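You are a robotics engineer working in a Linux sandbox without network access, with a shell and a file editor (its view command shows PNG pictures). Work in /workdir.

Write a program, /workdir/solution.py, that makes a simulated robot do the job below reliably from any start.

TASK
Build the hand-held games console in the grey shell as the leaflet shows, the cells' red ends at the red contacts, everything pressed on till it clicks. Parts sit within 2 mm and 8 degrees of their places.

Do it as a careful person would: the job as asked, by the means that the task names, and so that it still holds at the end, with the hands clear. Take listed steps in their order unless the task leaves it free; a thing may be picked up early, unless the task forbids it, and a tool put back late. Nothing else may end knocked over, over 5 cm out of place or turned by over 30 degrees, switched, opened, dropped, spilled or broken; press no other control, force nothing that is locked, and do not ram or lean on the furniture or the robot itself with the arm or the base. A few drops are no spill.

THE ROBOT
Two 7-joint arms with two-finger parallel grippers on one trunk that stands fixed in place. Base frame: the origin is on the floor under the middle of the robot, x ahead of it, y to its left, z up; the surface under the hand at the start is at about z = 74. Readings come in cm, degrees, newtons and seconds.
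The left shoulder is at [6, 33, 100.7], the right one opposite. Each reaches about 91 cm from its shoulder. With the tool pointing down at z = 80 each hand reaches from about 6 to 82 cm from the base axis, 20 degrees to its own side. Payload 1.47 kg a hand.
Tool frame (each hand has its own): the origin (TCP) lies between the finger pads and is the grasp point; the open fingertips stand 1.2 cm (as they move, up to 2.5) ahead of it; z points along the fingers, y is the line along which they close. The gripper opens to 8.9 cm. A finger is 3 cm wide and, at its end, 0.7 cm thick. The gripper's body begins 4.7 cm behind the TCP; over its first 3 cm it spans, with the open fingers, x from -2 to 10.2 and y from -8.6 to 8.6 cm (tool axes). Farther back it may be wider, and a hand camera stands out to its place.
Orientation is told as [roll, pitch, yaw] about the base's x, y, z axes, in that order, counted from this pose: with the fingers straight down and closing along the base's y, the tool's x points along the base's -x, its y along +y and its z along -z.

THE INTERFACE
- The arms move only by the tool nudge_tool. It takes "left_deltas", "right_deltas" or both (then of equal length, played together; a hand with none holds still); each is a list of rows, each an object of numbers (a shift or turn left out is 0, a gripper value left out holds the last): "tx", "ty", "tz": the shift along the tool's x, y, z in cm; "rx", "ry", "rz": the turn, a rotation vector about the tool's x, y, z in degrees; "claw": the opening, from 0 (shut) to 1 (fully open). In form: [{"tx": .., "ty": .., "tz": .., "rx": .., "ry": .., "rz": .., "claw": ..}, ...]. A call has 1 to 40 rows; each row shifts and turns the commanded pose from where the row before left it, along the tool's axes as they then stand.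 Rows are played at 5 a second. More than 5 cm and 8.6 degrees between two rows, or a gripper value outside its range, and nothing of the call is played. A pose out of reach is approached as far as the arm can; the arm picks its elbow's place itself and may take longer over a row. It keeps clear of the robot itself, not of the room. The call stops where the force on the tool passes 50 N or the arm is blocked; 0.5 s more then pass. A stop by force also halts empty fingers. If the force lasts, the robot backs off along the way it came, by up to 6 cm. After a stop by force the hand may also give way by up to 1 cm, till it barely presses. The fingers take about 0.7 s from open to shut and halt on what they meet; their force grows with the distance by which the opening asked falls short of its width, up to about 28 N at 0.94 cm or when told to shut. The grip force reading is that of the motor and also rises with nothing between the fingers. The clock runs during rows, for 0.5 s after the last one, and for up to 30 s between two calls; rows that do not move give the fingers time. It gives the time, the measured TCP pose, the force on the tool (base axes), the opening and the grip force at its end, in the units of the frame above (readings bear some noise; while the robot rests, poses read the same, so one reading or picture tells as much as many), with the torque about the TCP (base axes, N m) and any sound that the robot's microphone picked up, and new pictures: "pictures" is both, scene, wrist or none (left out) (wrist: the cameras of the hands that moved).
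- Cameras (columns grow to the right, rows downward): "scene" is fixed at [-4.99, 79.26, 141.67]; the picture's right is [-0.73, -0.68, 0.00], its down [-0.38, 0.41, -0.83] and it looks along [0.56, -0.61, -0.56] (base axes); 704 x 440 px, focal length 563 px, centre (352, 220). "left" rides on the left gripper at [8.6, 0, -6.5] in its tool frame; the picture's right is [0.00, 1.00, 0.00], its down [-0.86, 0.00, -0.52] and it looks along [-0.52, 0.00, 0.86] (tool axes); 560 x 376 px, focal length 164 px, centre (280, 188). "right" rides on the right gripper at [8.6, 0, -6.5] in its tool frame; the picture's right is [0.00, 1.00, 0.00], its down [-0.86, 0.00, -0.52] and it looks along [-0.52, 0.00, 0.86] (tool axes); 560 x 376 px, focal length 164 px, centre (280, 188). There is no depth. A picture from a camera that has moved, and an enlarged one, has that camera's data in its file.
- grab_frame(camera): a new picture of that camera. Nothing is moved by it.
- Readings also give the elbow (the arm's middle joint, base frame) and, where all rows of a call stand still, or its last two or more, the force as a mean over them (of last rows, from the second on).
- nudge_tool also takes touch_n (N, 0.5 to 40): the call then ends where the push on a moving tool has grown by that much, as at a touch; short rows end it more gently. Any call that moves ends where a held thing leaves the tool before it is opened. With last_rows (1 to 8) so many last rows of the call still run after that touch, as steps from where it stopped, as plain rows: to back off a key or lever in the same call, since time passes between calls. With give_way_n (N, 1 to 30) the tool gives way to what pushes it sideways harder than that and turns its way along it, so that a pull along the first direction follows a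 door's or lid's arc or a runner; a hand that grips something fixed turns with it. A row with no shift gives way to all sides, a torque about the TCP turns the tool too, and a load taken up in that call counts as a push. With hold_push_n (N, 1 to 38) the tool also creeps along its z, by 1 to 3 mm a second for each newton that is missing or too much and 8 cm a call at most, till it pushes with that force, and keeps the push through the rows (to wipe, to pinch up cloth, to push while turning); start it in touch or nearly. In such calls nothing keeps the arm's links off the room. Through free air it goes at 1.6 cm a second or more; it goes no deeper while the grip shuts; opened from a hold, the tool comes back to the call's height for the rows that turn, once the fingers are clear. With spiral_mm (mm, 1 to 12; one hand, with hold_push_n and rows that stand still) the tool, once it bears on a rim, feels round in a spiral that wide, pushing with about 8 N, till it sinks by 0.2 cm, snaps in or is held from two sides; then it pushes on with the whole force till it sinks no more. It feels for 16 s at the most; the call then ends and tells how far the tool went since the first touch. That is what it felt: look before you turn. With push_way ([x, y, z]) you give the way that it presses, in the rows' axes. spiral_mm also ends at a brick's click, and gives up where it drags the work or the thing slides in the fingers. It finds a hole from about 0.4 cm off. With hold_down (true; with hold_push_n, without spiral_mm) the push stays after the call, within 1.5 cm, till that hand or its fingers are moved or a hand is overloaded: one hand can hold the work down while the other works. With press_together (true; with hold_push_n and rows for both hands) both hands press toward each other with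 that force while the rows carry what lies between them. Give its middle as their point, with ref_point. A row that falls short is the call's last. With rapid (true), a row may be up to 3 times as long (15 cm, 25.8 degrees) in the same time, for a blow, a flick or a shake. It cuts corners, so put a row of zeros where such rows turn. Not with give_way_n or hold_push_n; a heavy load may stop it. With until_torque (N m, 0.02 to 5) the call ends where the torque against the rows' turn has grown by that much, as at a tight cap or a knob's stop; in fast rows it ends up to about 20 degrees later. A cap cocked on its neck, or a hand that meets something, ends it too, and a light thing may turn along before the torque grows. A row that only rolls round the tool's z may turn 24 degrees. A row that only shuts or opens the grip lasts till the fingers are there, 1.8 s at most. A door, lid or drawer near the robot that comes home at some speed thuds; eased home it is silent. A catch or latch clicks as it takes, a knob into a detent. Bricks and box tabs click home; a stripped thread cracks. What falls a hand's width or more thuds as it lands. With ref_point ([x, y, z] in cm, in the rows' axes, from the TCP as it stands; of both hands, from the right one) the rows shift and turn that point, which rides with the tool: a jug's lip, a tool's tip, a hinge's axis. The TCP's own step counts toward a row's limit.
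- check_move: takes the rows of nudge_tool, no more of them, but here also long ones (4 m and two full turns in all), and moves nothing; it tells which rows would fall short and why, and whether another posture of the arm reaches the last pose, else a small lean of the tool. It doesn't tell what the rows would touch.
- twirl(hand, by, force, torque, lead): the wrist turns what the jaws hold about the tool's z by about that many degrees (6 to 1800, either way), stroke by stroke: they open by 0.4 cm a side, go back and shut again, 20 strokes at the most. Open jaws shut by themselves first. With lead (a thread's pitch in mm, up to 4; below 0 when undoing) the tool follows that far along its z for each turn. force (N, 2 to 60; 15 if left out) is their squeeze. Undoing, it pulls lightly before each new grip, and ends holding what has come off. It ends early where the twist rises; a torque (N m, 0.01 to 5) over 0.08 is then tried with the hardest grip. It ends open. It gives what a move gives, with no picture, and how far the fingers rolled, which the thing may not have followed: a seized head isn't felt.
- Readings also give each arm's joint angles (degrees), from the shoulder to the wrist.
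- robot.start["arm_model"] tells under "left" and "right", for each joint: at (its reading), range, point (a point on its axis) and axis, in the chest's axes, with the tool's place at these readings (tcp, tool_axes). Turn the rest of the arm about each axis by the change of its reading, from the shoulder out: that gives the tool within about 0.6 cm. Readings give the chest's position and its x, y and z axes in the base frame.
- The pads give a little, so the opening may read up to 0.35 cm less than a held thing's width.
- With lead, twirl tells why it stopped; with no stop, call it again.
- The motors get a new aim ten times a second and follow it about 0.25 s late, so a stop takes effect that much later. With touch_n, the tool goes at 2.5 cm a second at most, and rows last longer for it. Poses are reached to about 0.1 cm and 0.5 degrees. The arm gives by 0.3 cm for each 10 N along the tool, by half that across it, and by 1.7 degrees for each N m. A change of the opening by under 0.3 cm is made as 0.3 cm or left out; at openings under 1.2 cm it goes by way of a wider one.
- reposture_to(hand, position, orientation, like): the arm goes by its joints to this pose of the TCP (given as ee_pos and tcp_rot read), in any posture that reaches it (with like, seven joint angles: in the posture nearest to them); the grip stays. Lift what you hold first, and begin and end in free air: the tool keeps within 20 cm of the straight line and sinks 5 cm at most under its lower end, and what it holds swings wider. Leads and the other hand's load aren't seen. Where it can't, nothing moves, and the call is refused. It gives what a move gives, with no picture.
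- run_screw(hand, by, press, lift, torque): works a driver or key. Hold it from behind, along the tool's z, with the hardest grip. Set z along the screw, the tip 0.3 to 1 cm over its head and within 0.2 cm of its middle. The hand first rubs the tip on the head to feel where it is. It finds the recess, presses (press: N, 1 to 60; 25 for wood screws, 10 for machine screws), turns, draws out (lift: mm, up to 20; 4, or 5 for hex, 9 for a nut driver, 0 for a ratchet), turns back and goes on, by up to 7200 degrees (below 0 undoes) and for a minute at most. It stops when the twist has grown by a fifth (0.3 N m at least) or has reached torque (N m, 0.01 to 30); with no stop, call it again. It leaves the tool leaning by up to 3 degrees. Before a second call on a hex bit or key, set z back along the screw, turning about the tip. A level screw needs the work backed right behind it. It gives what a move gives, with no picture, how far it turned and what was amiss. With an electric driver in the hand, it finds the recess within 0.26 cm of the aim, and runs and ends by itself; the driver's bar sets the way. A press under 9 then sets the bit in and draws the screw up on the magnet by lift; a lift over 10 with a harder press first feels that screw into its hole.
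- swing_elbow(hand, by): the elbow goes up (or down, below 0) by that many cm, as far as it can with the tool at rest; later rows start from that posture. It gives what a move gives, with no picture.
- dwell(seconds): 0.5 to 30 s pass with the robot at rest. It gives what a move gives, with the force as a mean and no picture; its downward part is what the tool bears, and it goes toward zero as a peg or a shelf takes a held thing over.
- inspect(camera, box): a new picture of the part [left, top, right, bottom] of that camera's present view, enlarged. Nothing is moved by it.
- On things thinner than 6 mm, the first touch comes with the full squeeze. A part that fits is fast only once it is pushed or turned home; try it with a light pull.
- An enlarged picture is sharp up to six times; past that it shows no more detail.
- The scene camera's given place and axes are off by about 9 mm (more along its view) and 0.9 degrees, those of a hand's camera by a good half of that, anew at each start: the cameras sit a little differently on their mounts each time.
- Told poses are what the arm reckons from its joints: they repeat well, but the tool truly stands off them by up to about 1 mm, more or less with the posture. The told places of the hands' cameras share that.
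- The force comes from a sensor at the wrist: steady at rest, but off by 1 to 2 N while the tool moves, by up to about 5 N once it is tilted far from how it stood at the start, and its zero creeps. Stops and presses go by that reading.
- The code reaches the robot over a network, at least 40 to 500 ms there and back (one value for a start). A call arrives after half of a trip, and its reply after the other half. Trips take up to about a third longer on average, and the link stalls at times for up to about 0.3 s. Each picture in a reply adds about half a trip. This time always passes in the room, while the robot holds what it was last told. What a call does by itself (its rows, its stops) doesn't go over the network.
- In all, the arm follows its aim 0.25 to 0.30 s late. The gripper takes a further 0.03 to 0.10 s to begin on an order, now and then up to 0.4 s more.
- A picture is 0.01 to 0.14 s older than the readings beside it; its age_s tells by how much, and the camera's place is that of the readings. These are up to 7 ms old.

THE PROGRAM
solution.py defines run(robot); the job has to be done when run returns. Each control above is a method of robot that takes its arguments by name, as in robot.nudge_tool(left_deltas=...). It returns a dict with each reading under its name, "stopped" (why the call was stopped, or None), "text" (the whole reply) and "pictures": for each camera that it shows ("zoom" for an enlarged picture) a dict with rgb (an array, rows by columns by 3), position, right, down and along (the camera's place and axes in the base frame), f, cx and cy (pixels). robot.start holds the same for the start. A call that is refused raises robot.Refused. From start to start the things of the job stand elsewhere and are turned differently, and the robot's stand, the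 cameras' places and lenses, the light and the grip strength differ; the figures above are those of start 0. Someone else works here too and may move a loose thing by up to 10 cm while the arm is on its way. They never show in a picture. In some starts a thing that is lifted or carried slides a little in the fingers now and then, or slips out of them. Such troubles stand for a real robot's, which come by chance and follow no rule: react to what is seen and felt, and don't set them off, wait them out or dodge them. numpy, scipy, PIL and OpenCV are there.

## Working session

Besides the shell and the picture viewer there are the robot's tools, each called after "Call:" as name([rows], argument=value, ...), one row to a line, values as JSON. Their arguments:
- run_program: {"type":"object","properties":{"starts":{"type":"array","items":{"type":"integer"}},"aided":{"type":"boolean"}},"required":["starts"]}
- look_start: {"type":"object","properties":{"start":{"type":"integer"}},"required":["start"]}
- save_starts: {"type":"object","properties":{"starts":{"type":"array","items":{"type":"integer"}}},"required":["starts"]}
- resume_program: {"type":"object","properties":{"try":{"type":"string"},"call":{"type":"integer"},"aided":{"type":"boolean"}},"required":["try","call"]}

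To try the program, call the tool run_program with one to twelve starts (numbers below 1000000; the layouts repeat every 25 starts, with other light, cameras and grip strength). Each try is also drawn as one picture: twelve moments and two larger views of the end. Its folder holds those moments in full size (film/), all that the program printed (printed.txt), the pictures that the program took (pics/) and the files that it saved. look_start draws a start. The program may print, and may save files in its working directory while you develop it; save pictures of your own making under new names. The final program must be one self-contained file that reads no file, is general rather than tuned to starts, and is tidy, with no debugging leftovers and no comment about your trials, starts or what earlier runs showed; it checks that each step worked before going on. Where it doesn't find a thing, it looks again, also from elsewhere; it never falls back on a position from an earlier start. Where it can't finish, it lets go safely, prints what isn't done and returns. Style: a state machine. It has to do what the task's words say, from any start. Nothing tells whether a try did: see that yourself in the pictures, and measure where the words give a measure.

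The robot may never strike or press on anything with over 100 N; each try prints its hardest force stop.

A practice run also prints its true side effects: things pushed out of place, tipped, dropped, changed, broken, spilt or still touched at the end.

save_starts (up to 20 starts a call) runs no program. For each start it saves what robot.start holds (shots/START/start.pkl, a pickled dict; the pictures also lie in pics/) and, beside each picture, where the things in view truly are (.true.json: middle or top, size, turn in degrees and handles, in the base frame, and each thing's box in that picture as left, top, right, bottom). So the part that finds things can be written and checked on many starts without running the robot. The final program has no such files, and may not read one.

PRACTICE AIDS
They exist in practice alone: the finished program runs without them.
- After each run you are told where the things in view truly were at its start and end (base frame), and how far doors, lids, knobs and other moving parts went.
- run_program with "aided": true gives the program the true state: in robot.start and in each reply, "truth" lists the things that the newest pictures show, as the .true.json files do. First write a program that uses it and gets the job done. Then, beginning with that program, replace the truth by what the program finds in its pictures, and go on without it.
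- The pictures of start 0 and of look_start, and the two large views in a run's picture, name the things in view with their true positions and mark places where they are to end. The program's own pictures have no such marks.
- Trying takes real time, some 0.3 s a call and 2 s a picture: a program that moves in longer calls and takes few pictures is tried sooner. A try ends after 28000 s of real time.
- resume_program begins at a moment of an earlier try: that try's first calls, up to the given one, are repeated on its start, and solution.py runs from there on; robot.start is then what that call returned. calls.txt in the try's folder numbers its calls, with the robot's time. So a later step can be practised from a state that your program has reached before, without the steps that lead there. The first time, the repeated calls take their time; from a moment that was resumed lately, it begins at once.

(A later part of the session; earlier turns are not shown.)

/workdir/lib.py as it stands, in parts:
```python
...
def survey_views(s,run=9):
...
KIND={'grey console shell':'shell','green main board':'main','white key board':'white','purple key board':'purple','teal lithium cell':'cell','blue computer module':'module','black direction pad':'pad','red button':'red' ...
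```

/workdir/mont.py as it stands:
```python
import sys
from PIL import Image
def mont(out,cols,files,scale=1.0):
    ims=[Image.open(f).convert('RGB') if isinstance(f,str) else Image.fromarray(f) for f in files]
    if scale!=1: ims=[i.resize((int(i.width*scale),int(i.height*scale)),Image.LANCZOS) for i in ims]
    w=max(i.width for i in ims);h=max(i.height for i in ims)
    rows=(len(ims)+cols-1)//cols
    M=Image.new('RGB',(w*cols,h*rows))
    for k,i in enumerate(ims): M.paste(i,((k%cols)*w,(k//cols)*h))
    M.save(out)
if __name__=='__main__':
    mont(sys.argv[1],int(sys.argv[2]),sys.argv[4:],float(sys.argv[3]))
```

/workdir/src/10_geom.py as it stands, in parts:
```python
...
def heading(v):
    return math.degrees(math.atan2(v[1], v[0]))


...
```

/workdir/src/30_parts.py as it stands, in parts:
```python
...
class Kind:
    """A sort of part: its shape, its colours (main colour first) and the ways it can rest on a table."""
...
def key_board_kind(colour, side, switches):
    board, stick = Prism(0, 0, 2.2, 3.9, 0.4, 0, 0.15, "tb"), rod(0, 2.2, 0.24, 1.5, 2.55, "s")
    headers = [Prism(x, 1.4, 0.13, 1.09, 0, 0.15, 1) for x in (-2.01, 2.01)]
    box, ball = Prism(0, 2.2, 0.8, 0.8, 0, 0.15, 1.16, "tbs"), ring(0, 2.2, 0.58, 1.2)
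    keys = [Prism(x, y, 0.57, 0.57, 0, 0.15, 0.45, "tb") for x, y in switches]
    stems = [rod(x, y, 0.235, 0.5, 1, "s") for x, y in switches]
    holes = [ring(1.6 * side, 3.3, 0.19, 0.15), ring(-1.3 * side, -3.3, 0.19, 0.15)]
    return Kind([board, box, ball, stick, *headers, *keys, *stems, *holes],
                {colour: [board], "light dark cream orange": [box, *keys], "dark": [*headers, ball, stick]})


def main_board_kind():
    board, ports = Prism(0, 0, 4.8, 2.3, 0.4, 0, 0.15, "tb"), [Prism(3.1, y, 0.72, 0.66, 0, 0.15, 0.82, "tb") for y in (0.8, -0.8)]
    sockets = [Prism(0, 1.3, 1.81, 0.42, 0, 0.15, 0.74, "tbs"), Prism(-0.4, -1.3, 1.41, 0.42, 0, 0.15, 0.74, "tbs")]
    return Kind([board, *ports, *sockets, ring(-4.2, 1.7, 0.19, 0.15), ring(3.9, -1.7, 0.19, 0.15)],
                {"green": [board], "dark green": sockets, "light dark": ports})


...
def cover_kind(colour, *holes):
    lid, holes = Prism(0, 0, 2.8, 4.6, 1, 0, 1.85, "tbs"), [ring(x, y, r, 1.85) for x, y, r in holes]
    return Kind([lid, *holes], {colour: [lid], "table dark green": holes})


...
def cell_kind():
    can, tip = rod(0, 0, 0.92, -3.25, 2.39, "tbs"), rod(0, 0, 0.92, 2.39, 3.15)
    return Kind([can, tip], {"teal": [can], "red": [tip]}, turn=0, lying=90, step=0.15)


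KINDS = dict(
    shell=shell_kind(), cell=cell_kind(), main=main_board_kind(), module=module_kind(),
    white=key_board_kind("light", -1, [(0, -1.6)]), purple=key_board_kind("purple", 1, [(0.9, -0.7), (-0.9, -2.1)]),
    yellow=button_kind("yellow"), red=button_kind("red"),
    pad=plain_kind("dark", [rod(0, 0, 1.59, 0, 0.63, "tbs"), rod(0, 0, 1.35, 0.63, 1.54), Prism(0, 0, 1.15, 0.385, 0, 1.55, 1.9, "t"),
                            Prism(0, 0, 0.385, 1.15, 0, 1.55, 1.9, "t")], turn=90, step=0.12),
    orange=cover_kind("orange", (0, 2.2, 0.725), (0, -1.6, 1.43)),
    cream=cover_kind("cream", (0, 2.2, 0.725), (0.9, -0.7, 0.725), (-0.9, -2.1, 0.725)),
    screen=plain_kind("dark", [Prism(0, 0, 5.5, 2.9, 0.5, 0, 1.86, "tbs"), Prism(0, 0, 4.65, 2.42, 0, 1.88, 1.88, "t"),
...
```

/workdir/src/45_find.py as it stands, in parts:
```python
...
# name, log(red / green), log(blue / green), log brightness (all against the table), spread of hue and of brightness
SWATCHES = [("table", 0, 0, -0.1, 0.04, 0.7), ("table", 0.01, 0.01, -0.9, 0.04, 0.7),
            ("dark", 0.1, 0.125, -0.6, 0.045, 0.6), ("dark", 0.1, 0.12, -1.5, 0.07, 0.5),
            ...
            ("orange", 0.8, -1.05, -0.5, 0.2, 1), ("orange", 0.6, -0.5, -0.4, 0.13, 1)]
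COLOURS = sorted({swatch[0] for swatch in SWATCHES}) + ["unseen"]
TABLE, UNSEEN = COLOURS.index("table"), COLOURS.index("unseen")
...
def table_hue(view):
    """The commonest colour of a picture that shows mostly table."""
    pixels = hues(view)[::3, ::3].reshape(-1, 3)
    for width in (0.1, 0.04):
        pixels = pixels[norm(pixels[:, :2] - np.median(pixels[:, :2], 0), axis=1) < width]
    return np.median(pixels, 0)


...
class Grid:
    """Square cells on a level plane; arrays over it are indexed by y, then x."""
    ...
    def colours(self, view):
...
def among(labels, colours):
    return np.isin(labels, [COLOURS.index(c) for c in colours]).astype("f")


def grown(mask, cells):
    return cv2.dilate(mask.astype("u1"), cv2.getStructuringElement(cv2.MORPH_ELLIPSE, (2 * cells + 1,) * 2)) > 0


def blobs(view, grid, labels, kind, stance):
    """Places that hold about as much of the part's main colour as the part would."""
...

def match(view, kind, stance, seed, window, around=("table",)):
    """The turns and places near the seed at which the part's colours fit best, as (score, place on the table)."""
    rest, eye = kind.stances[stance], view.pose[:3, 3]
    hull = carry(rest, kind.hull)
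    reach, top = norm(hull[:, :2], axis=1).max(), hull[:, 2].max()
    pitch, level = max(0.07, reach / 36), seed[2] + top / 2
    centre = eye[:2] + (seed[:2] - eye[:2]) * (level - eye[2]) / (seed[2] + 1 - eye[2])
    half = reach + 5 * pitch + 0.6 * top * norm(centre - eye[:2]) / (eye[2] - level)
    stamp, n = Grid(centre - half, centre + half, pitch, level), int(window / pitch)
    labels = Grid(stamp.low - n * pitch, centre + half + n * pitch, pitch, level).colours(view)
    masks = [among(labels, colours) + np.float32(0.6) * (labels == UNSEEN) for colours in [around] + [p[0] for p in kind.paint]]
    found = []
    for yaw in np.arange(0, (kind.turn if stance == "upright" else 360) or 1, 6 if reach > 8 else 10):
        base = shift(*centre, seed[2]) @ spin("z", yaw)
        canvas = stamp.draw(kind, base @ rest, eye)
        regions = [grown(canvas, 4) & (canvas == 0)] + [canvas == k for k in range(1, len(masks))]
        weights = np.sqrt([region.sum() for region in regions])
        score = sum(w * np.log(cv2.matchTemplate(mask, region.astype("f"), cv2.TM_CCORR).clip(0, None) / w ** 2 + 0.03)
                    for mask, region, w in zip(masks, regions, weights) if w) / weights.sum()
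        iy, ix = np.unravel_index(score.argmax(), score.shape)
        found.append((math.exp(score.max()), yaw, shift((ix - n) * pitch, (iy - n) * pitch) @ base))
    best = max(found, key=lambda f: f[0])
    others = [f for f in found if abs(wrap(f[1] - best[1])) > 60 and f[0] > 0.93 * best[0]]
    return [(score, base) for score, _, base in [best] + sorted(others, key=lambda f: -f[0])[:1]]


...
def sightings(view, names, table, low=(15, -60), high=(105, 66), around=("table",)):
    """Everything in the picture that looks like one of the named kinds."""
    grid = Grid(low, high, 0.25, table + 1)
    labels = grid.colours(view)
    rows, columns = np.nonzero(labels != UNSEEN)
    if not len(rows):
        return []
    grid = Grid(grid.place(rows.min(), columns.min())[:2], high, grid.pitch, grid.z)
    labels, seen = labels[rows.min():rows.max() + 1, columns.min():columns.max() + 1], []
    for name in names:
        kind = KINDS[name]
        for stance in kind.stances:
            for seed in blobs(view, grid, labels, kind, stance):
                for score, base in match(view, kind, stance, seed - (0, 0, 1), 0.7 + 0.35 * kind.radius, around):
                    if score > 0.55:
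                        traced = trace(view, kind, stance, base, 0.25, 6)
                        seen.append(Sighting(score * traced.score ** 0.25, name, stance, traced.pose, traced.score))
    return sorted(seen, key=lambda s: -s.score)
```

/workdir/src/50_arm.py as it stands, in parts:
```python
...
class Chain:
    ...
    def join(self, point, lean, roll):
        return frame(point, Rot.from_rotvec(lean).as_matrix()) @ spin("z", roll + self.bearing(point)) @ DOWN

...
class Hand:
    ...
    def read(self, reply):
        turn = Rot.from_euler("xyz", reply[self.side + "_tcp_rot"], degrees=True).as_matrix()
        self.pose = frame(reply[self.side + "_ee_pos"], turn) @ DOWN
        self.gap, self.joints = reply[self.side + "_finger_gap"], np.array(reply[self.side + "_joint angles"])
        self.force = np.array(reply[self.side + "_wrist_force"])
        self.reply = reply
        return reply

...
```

View /workdir/v/a.png

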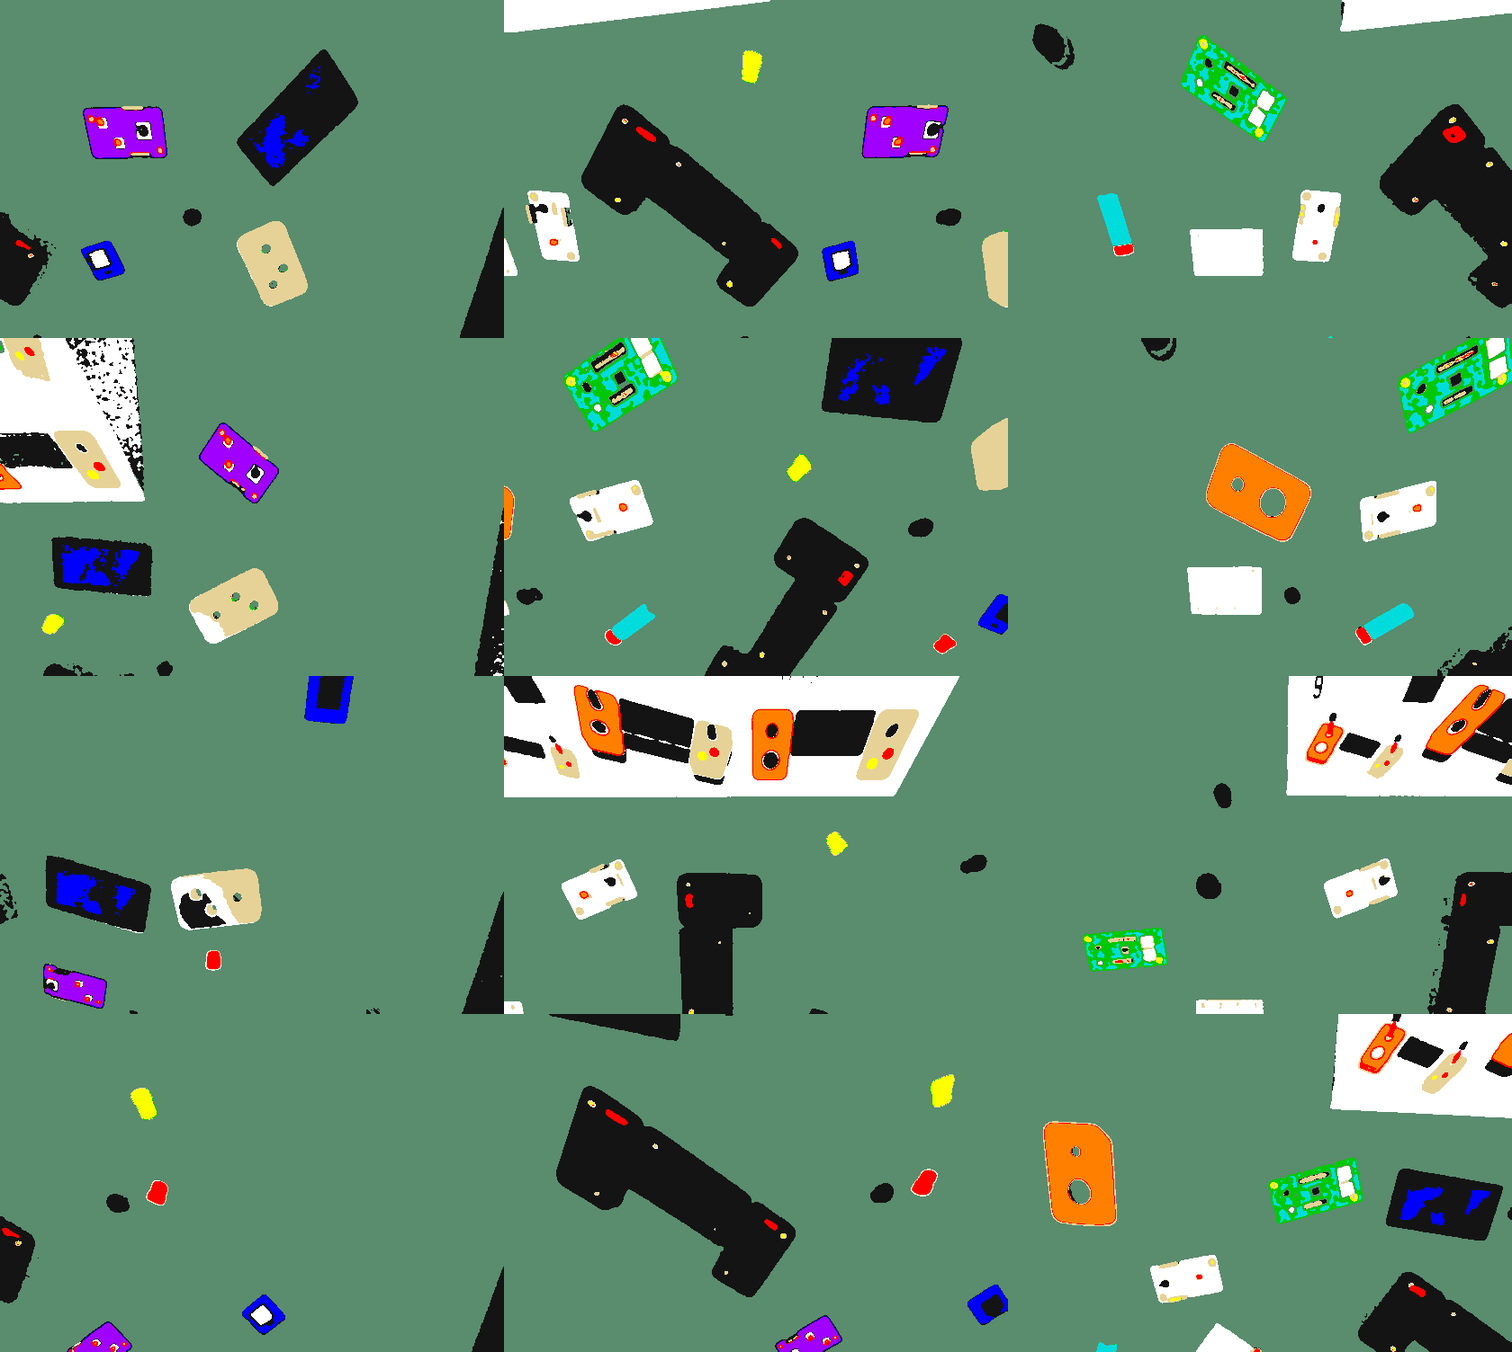

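```bash
cd /workdir && python - <<'EOF'
s=open('src/45_find.py').read()
a=s.index('SWATCHES = ['); b=s.index('COLOURS =')
s=s[:a]+'''SWATCHES = [("table", 0, 0, -0.1, 0.04, 0.7), ("table", 0.015, 0.015, -0.75, 0.04, 0.35),
            ("dark", 0.1, 0.125, -0.6, 0.045, 0.6), ("dark", 0.07, 0.08, -1.7, 0.08, 0.35), ("dark", 0.02, 0.26, -1.4, 0.07, 0.4),
            ("light", 0.135, 0.04, 0.2, 0.04, 0.45), ("light", 0.11, 0.08, 0.7, 0.04, 0.3), ("cream", 0.17, -0.06, 0.2, 0.04, 0.7),
            ("green", -0.2, -0.24, -0.7, 0.11, 0.7), ("green", -0.65, -0.45, -1, 0.18, 0.7),
            ("teal", -0.7, -0.02, -0.3, 0.17, 1), ("teal", -0.3, 0, -0.3, 0.08, 1),
            ("blue", -0.15, 0.65, -0.6, 0.2, 0.7), ("blue", 0, 0.38, -0.3, 0.1, 0.5),
            ("purple", 0.65, 0.95, -0.6, 0.22, 1), ("purple", 0.38, 0.5, -0.4, 0.12, 1),
            ("red", 1.15, 0.02, -0.5, 0.22, 1), ("red", 0.58, 0.05, -0.5, 0.12, 1),
            ("yellow", 0.31, -1.15, -0.2, 0.2, 1), ("yellow", 0.26, -0.55, -0.1, 0.11, 1),
            ("orange", 0.8, -1.05, -0.5, 0.2, 1), ("orange", 0.6, -0.5, -0.4, 0.13, 1)]
'''+s[b:]
open('src/45_find.py','w').write(s)
s=open('src/30_parts.py').read()
s=s.replace('"dark": [*headers, ball, stick]}','"dark cream yellow": [*headers, ball, stick]}').replace('"dark green": sockets','"dark green cream yellow": sockets').replace('cover_kind("cream",','cover_kind("cream light",').replace('"light dark cream orange"','"light dark cream orange red"')
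open('src/30_parts.py','w').write(s)
EOF
cat > t.py <<'EOF'
from lib import *
for s in map(int,sys.argv[1:]):
    V,T=survey_views(s); t0=time.time(); seen=[]
    for i,v in enumerate(V):
        v.table=table_hue(V[2 if i<3 else 3]); seen+=[(x,i) for x in sightings(v,KINDS,74)]
    print('start',s,'%.1fs'%(time.time()-t0)); seen.sort(key=lambda x:-x[0].score); used=set(); out=[]
    for th in T:
        if th['name'] not in KIND: continue
        k=KIND[th['name']]; near=[(j,x,i) for j,(x,i) in enumerate(seen) if norm(x.base[:2,3]-th['centre'][:2])<2 and x.kind==k]
        if not near: out.append(k+' MISSING'); continue
        used|={j for j,_,_ in near}; x=near[0][1]; m=KINDS[k].turn if x.stance=='upright' else 360
        dy=(heading(x.base[:3,0])-th['yaw']-(90 if k=='cell' else 0)+m/2)%m-m/2 if m and k not in('red','yellow') else 0
        d=norm(x.base[:2,3]-th['centre'][:2])
        out.append('%s %.2f/%.2f n%d'%(k,x.score,x.edge,len(near))+(' d%.1f'%d if d>.25 else '')+(' y%.0f'%dy if abs(dy)>2.5 else '')+(' !'+x.stance if (x.stance=='lying')!=(k in('cell','red','yellow')) else ''))
    print('  ','; '.join(out))
    print('   false:',['%s %.2f %.0f,%.0f'%(x.kind,x.score,*x.base[:2,3]) for j,(x,i) in enumerate(seen) if j not in used][:6])
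EOF
(python t.py 1 3 4 6 > /tmp/a.txt &  python t.py 7 9 10 11 >/tmp/b.txt; wait); cat /tmp/a.txt /tmp/b.txt
```

```text
start 1 26.5s
   shell 0.85/0.60 n5; main 0.82/0.71 n1; white 0.84/0.72 n6; purple 0.75/0.77 n4; cell 0.75/0.62 n4 d0.4; cell 0.81/0.70 n3; module 0.80/0.83 n3; pad 0.91/0.76 n6; red 0.75/0.74 n12; yellow 0.79/0.73 n12; orange 0.77/0.74 n4; cream 0.91/0.93 n3; screen 0.96/0.88 n2; cap 0.85/0.79 n4; cap 0.92/0.81 n2; rest 0.90/0.83 n4
   false: ['rest 0.75 62,36', 'screen 0.73 67,11', 'screen 0.72 64,-3', 'screen 0.71 64,-4', 'screen 0.71 64,13', 'screen 0.71 66,0']
start 3 32.2s
   shell 0.76/0.61 n3; main 0.80/0.78 n2; white 0.87/0.76 n4; purple 0.77/0.70 n6; cell 0.88/0.75 n2; cell 0.83/0.77 n5; module 0.79/0.87 n4 d0.5 y-180; pad 0.88/0.78 n2; red 0.78/0.80 n12 d0.3; yellow 0.76/0.67 n6 d0.3; orange 0.77/0.75 n4; cream 0.85/0.83 n4 d0.3; screen 0.92/0.79 n4; cap 0.89/0.83 n1 d0.3; cap 0.90/0.78 n2 d0.3; rest 1.00/0.98 n5
   false: ['screen 0.71 60,14', 'screen 0.70 60,12', 'screen 0.70 72,13', 'screen 0.70 71,14', 'red 0.69 42,33', 'rest 0.69 76,26']
start 4 29.4s
   shell 0.86/0.60 n5; main 0.81/0.71 n4; white 0.85/0.73 n2; purple 0.76/0.74 n3; cell 0.84/0.69 n2; cell 0.78/0.65 n4; module 0.84/0.85 n6; pad 0.84/0.75 n7; red 0.75/0.63 n12; yellow 0.80/0.64 n6; orange 0.77/0.76 n1; cream 0.86/0.87 n4; screen 0.88/0.74 n2; cap 0.91/0.78 n6; cap 0.92/0.80 n2; rest 0.99/0.98 n3
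   false: ['screen 0.73 69,7', 'screen 0.71 68,19', 'screen 0.71 69,17', 'screen 0.70 66,22', 'screen 0.69 69,18', 'screen 0.68 68,6']
start 6 27.0s
   shell 0.85/0.62 n5; main 0.83/0.72 n5; white 0.86/0.77 n4; purple 0.74/0.81 n6; cell 0.83/0.66 n2; cell 0.84/0.69 n4; module 0.82/0.84 n4; pad 0.84/0.77 n4; red 0.75/0.70 n12; yellow 0.78/0.64 n12; orange 0.77/0.75 n1; cream 0.86/0.89 n2; screen 0.92/0.90 n2; cap 0.89/0.71 n2; cap 0.94/0.78 n4; rest 1.00/0.96 n4
   false: ['screen 0.73 64,23', 'screen 0.70 67,19', 'screen 0.70 64,21', 'screen 0.69 68,8', 'screen 0.69 67,20', 'red 0.69 43,46']
start 7 22.9s
   shell MISSING; main 0.82/0.80 n4; white 0.86/0.79 n4; purple 0.70/0.71 n2; cell 0.79/0.80 n2 d0.4; cell 0.82/0.75 n4; module 0.87/0.88 n5; pad 0.88/0.76 n4; red 0.76/0.82 n12; yellow 0.77/0.66 n12; orange 0.83/0.95 n1; cream 0.84/0.77 n4; screen 0.89/0.80 n4; cap 0.91/0.78 n3; cap 0.87/0.81 n4; rest 1.00/0.99 n2
   false: ['screen 0.72 44,7', 'rest 0.70 62,23', 'screen 0.69 55,1', 'orange 0.69 61,38', 'rest 0.69 62,23', 'cap 0.69 60,4']
start 9 28.1s
   shell 0.87/0.61 n5; main 0.84/0.75 n3; white 0.86/0.72 n4; purple 0.74/0.76 n4; cell 0.83/0.78 n3; cell 0.82/0.66 n2; module 0.82/0.85 n8; pad 0.84/0.71 n3; red 0.75/0.70 n12; yellow 0.83/0.68 n11; orange MISSING; cream 0.85/0.83 n4; screen 0.87/0.74 n4; cap 0.87/0.77 n6; cap 0.86/0.80 n2; rest 0.89/0.92 n4
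   false: ['screen 0.71 70,17', 'screen 0.70 70,7', 'screen 0.69 69,19', 'screen 0.68 69,18', 'screen 0.68 67,22', 'screen 0.67 69,5']
start 10 35.8s
   shell 0.85/0.60 n4; main 0.81/0.76 n2; white 0.88/0.79 n2; purple 0.71/0.70 n4; cell 0.84/0.68 n3 d0.3; cell 0.68/0.77 n2; module 0.84/0.87 n5; pad 0.79/0.74 n3; red 0.74/0.76 n12; yellow 0.79/0.66 n12; orange 0.75/0.65 n1 d0.3; cream 0.87/0.82 n1; screen 0.90/0.76 n2; cap 0.90/0.79 n1; cap 0.86/0.77 n4; rest 0.87/0.81 n4
   false: ['rest 0.73 58,43', 'screen 0.72 56,8', 'screen 0.71 55,8', 'screen 0.69 58,9', 'screen 0.68 22,1', 'screen 0.68 64,18']
start 11 27.1s
   shell 0.85/0.60 n5; main 0.88/0.80 n4; white 0.86/0.78 n5; purple 0.73/0.75 n4; cell 0.86/0.79 n1 d0.3; cell 0.84/0.78 n2; module 0.81/0.80 n8; pad 0.88/0.74 n3 d0.3; yellow 0.79/0.76 n12 d0.4; orange 0.79/0.73 n1; cream 0.91/0.97 n4; screen 0.94/0.86 n3; cap 0.88/0.80 n3; cap 0.90/0.81 n4; rest 1.00/0.99 n2; red 0.72/0.60 n3
   false: ['screen 0.74 62,22', 'screen 0.72 63,18', 'screen 0.70 55,9', 'screen 0.70 62,21', 'cell 0.70 60,55', 'screen 0.70 58,12']/workdir/src/45_find.py:92: RuntimeWarning: divide by zero encountered in divide
  share = cv2.GaussianBlur(among(labels, kind.paint[0][0][:1]), (0, 0), sigma) / expected
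/workdir/src/45_find.py:92: RuntimeWarning: invalid value encountered in divide
  share = cv2.GaussianBlur(among(labels, kind.paint[0][0][:1]), (0, 0), sigma) / expected
/workdir/src/45_find.py:93: RuntimeWarning: divide by zero encountered in scalar divide
  peaks = (share == ndimage.maximum_filter(share, int(2 * sigma) + 1)) & (share > 0.3) & (share < min(2, 0.97 / expected))
/workdir/src/45_find.py:92: RuntimeWarning: invalid value encountered in divide
  share = cv2.GaussianBlur(among(labels, kind.paint[0][0][:1]), (0, 0), sigma) / expected
/workdir/src/45_find.py:93: RuntimeWarning: divide by zero encountered in scalar divide
  peaks = (share == ndimage.maximum_filter(share, int(2 * sigma) + 1)) & (share > 0.3) & (share < min(2, 0.97 / expected))
/workdir/src/45_find.py:92: RuntimeWarning: divide by zero encountered in divide
  share = cv2.GaussianBlur(among(labels, kind.paint[0][0][:1]), (0, 0), sigma) / expected
```

```bash
cd /workdir && python - <<'EOF'
s=open('src/45_find.py').read()
s=s.replace('''def match(view, kind, stance, seed, window, around=("table",)):''','def match(view, kind, stance, seed, window):')
s=s.replace('''    masks = [among(labels, colours) + np.float32(0.6) * (labels == UNSEEN) for colours in [around] + [p[0] for p in kind.paint]]
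''','''    masks = [among(labels, colours) + np.float32(0.55) * (labels == UNSEEN) for colours, _ in kind.paint]
    masks.insert(0, (1 + among(labels, ["table"]) - among(labels, kind.paint[0][0][:1])) / 2)
''')
s=s.replace(', around=("table",)):','):').replace(', around):','):')
s=s.replace('regions = [grown(canvas, 4) & (canvas == 0)]','regions = [grown(canvas, 5) & ~grown(canvas, 1)]').replace('half = reach + 5 * pitch','half = reach + 6 * pitch')
open('src/45_find.py','w').write(s)
s=open('src/30_parts.py').read()
s=s.replace('''    return Kind([can, tip], {"teal": [can], "red": [tip]}, turn=0, lying=90, step=0.15)''','''    kind = Kind([can, tip], {"teal": [can], "red": [tip]}, turn=0, lying=90, step=0.15)
    del kind.stances["upright"]
    return kind''')
open('src/30_parts.py','w').write(s)
EOF
python -c "
from lib import *
V,T=survey_views(7); W,T=survey_views(9); mont('v/a.png',3,[V[i].rgb for i in (3,4,5)]+[W[i].rgb for i in (5,6,7)],.8)
for i in (3,4):
    v=V[i]; v.table=table_hue(V[3]); g=Grid((15,-60),(105,66),.25,75); l=g.colours(v); B=blobs(v,g,l,KINDS['shell'],'upright'); print(B,[[(a,b[:2,3]) for a,b in match(v,KINDS['shell'],'upright',b-(0,0,1),4.9)] for b in B])
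"
```

```text
[array([48.75,  4.75, 75.  ])] [[(0.9287500883846267, array([50.093,  5.114]))]]
[array([51.75,  3.  , 75.  ])] [[(0.8743459921933583, array([49.853,  5.032]))]]
```

View /workdir/v/a.png

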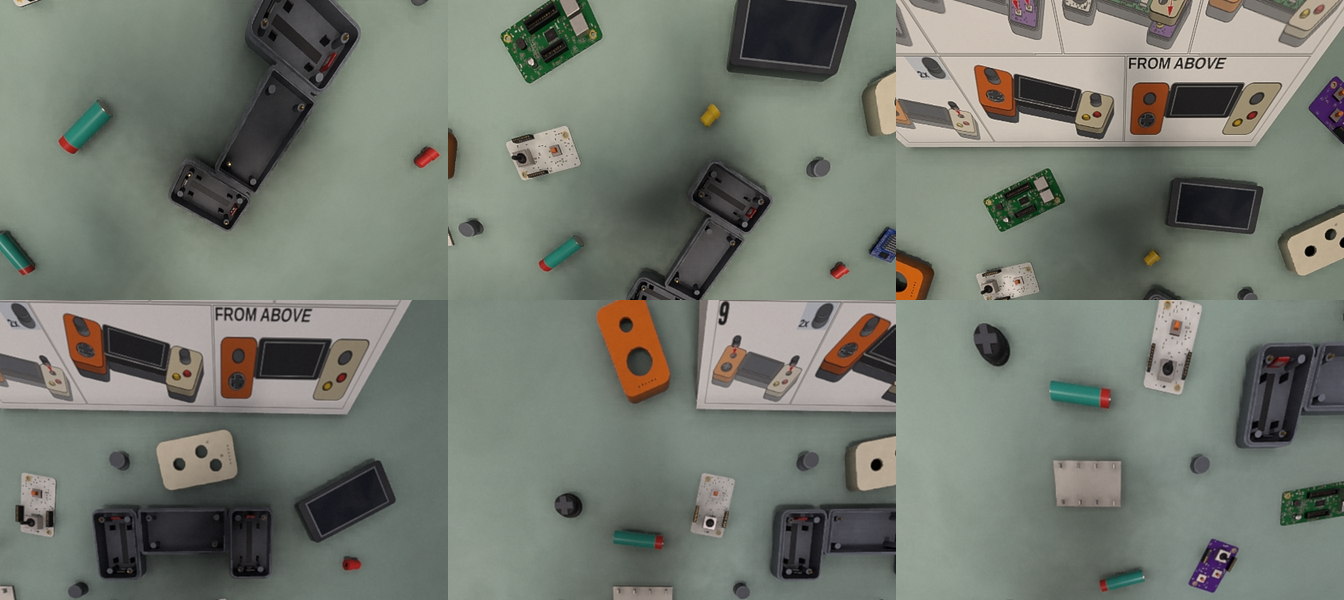

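```bash
cd /workdir && python - <<'EOF'
s=open('src/45_find.py').read()
s=s.replace("(0, 0), sigma) / expected","(0, 0), sigma, borderType=cv2.BORDER_CONSTANT) / expected")
open('src/45_find.py','w').write(s)
EOF
(python t.py 1 3 4 6 > /tmp/a.txt &  python t.py 7 9 10 11 >/tmp/b.txt; wait); cat /tmp/a.txt /tmp/b.txt | grep -v "^start"; cp t.py dev/t_survey.py
```

```text
   shell 0.86/0.60 n4; main 0.83/0.71 n1; white 0.86/0.72 n5; purple 0.77/0.77 n4; cell 0.84/0.72 n4 d0.6; cell 0.87/0.70 n3; module 0.87/0.83 n2; pad 0.91/0.76 n6; red 0.87/0.74 n12; yellow 0.92/0.73 n12; orange 0.82/0.74 n2; cream 0.92/0.93 n4; screen 0.96/0.88 n2; cap 0.86/0.79 n4; cap 0.92/0.81 n2; rest 0.93/0.83 n4
   false: ['red 0.80 51,39', 'red 0.78 51,39', 'rest 0.74 62,36', 'screen 0.73 67,11', 'screen 0.72 66,0', 'screen 0.71 64,12']
   shell 0.82/0.59 n5; main 0.82/0.78 n2; white 0.88/0.76 n4; purple 0.80/0.70 n5; cell 0.92/0.75 n2; cell 0.92/0.77 n2; module 0.82/0.84 n3 d0.4; pad 0.88/0.78 n3; red 0.92/0.80 n12 d0.3; yellow 0.88/0.67 n6 d0.3; orange 0.81/0.75 n4; cream 0.88/0.83 n5 d0.3; screen 0.92/0.79 n4; cap 0.89/0.83 n1 d0.3; cap 0.90/0.78 n2 d0.3; rest 1.00/0.98 n3
   false: ['red 0.73 59,56', 'screen 0.73 60,14', 'screen 0.72 71,14', 'screen 0.70 67,14', 'red 0.70 59,56', 'screen 0.69 60,12']
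   shell 0.87/0.60 n4; main 0.82/0.71 n4; white 0.86/0.73 n2; purple 0.79/0.74 n3; cell 0.91/0.69 n2; cell 0.84/0.72 n4; module 0.91/0.85 n5; pad 0.84/0.75 n7; red 0.90/0.73 n11; yellow 0.91/0.79 n6; orange 0.82/0.76 n1; cream 0.87/0.87 n4; screen 0.88/0.74 n2; cap 0.91/0.78 n6; cap 0.92/0.80 n2; rest 1.00/0.98 n3
   false: ['screen 0.73 68,7', 'screen 0.73 69,19', 'screen 0.71 69,17', 'red 0.70 47,28', 'red 0.70 47,28', 'red 0.70 47,28']
   shell 0.86/0.62 n4; main 0.83/0.72 n5; white 0.87/0.77 n4; purple 0.77/0.81 n6; cell 0.88/0.66 n1; cell 0.90/0.74 n4; module 0.89/0.84 n4; pad 0.84/0.77 n4; red 0.89/0.80 n12; yellow 0.91/0.78 n12 d0.3; orange 0.82/0.75 n1; cream 0.88/0.89 n2; screen 0.93/0.90 n2; cap 0.89/0.71 n2; cap 0.94/0.78 n4; rest 1.01/0.96 n3
   false: ['red 0.79 43,46', 'red 0.78 43,46', 'red 0.76 53,27', 'screen 0.73 64,23', 'red 0.72 43,46', 'red 0.71 53,27']
   shell 0.83/0.65 n4; main 0.84/0.80 n4; white 0.87/0.79 n4; purple 0.72/0.71 n2; cell 0.82/0.80 n2 d0.4; cell 0.88/0.75 n4; module 0.93/0.88 n3; pad 0.88/0.76 n4; red 0.89/0.85 n12; yellow 0.88/0.66 n11; orange 0.89/0.95 n1; cream 0.87/0.90 n4; screen 0.90/0.80 n4; cap 0.91/0.78 n3; cap 0.87/0.81 n4; rest 1.00/0.98 n2
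   false: ['red 0.74 49,25', 'screen 0.72 44,7', 'red 0.72 49,25', 'red 0.70 49,25', 'red 0.70 48,25', 'screen 0.70 55,1']
   shell 0.87/0.61 n3; main 0.84/0.75 n3; white 0.87/0.72 n4; purple 0.77/0.76 n4; cell 0.89/0.78 n3; cell 0.90/0.79 n2; module 0.90/0.85 n7; pad 0.84/0.71 n3; red 0.90/0.70 n12; yellow 0.90/0.68 n11; orange 0.80/0.77 n1; cream 0.87/0.83 n2; screen 0.88/0.74 n4; cap 0.87/0.77 n4; cap 0.86/0.80 n2; rest 0.88/0.98 n2
   false: ['red 0.72 68,40', 'red 0.72 68,40', 'screen 0.71 70,17', 'red 0.71 68,40', 'red 0.71 68,39', 'screen 0.71 69,19']
   shell 0.86/0.60 n2; main 0.82/0.76 n2; white 0.88/0.79 n2; purple 0.74/0.70 n4; cell 0.87/0.68 n2 d0.3; cell 0.81/0.78 n2; module 0.91/0.87 n5; pad 0.79/0.74 n3; red 0.89/0.76 n12; yellow 0.89/0.65 n11; orange 0.78/0.65 n1 d0.3; cream 0.87/0.82 n1; screen 0.90/0.76 n2; cap 0.91/0.79 n1; cap 0.86/0.77 n4; rest 0.91/0.81 n3
   false: ['screen 0.74 56,7', 'screen 0.72 55,8', 'screen 0.70 64,19', 'screen 0.70 64,18', 'screen 0.70 58,9', 'screen 0.69 63,22']
   shell 0.86/0.59 n5; main 0.89/0.80 n3; white 0.87/0.78 n4; purple 0.75/0.77 n4 d0.3; cell 0.91/0.79 n2 d0.3; cell 0.91/0.78 n2; module 0.87/0.80 n5; pad 0.88/0.74 n3 d0.3; yellow 0.89/0.64 n12 d0.3; orange 0.83/0.73 n1; cream 0.93/0.97 n4; screen 0.95/0.86 n2; cap 0.88/0.80 n3; cap 0.90/0.81 n4; rest 1.01/0.98 n2; red 0.87/0.67 n3
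   false: ['screen 0.74 55,9', 'screen 0.73 53,8', 'screen 0.73 62,22', 'screen 0.72 63,18', 'screen 0.72 63,18', 'screen 0.70 56,9']
```

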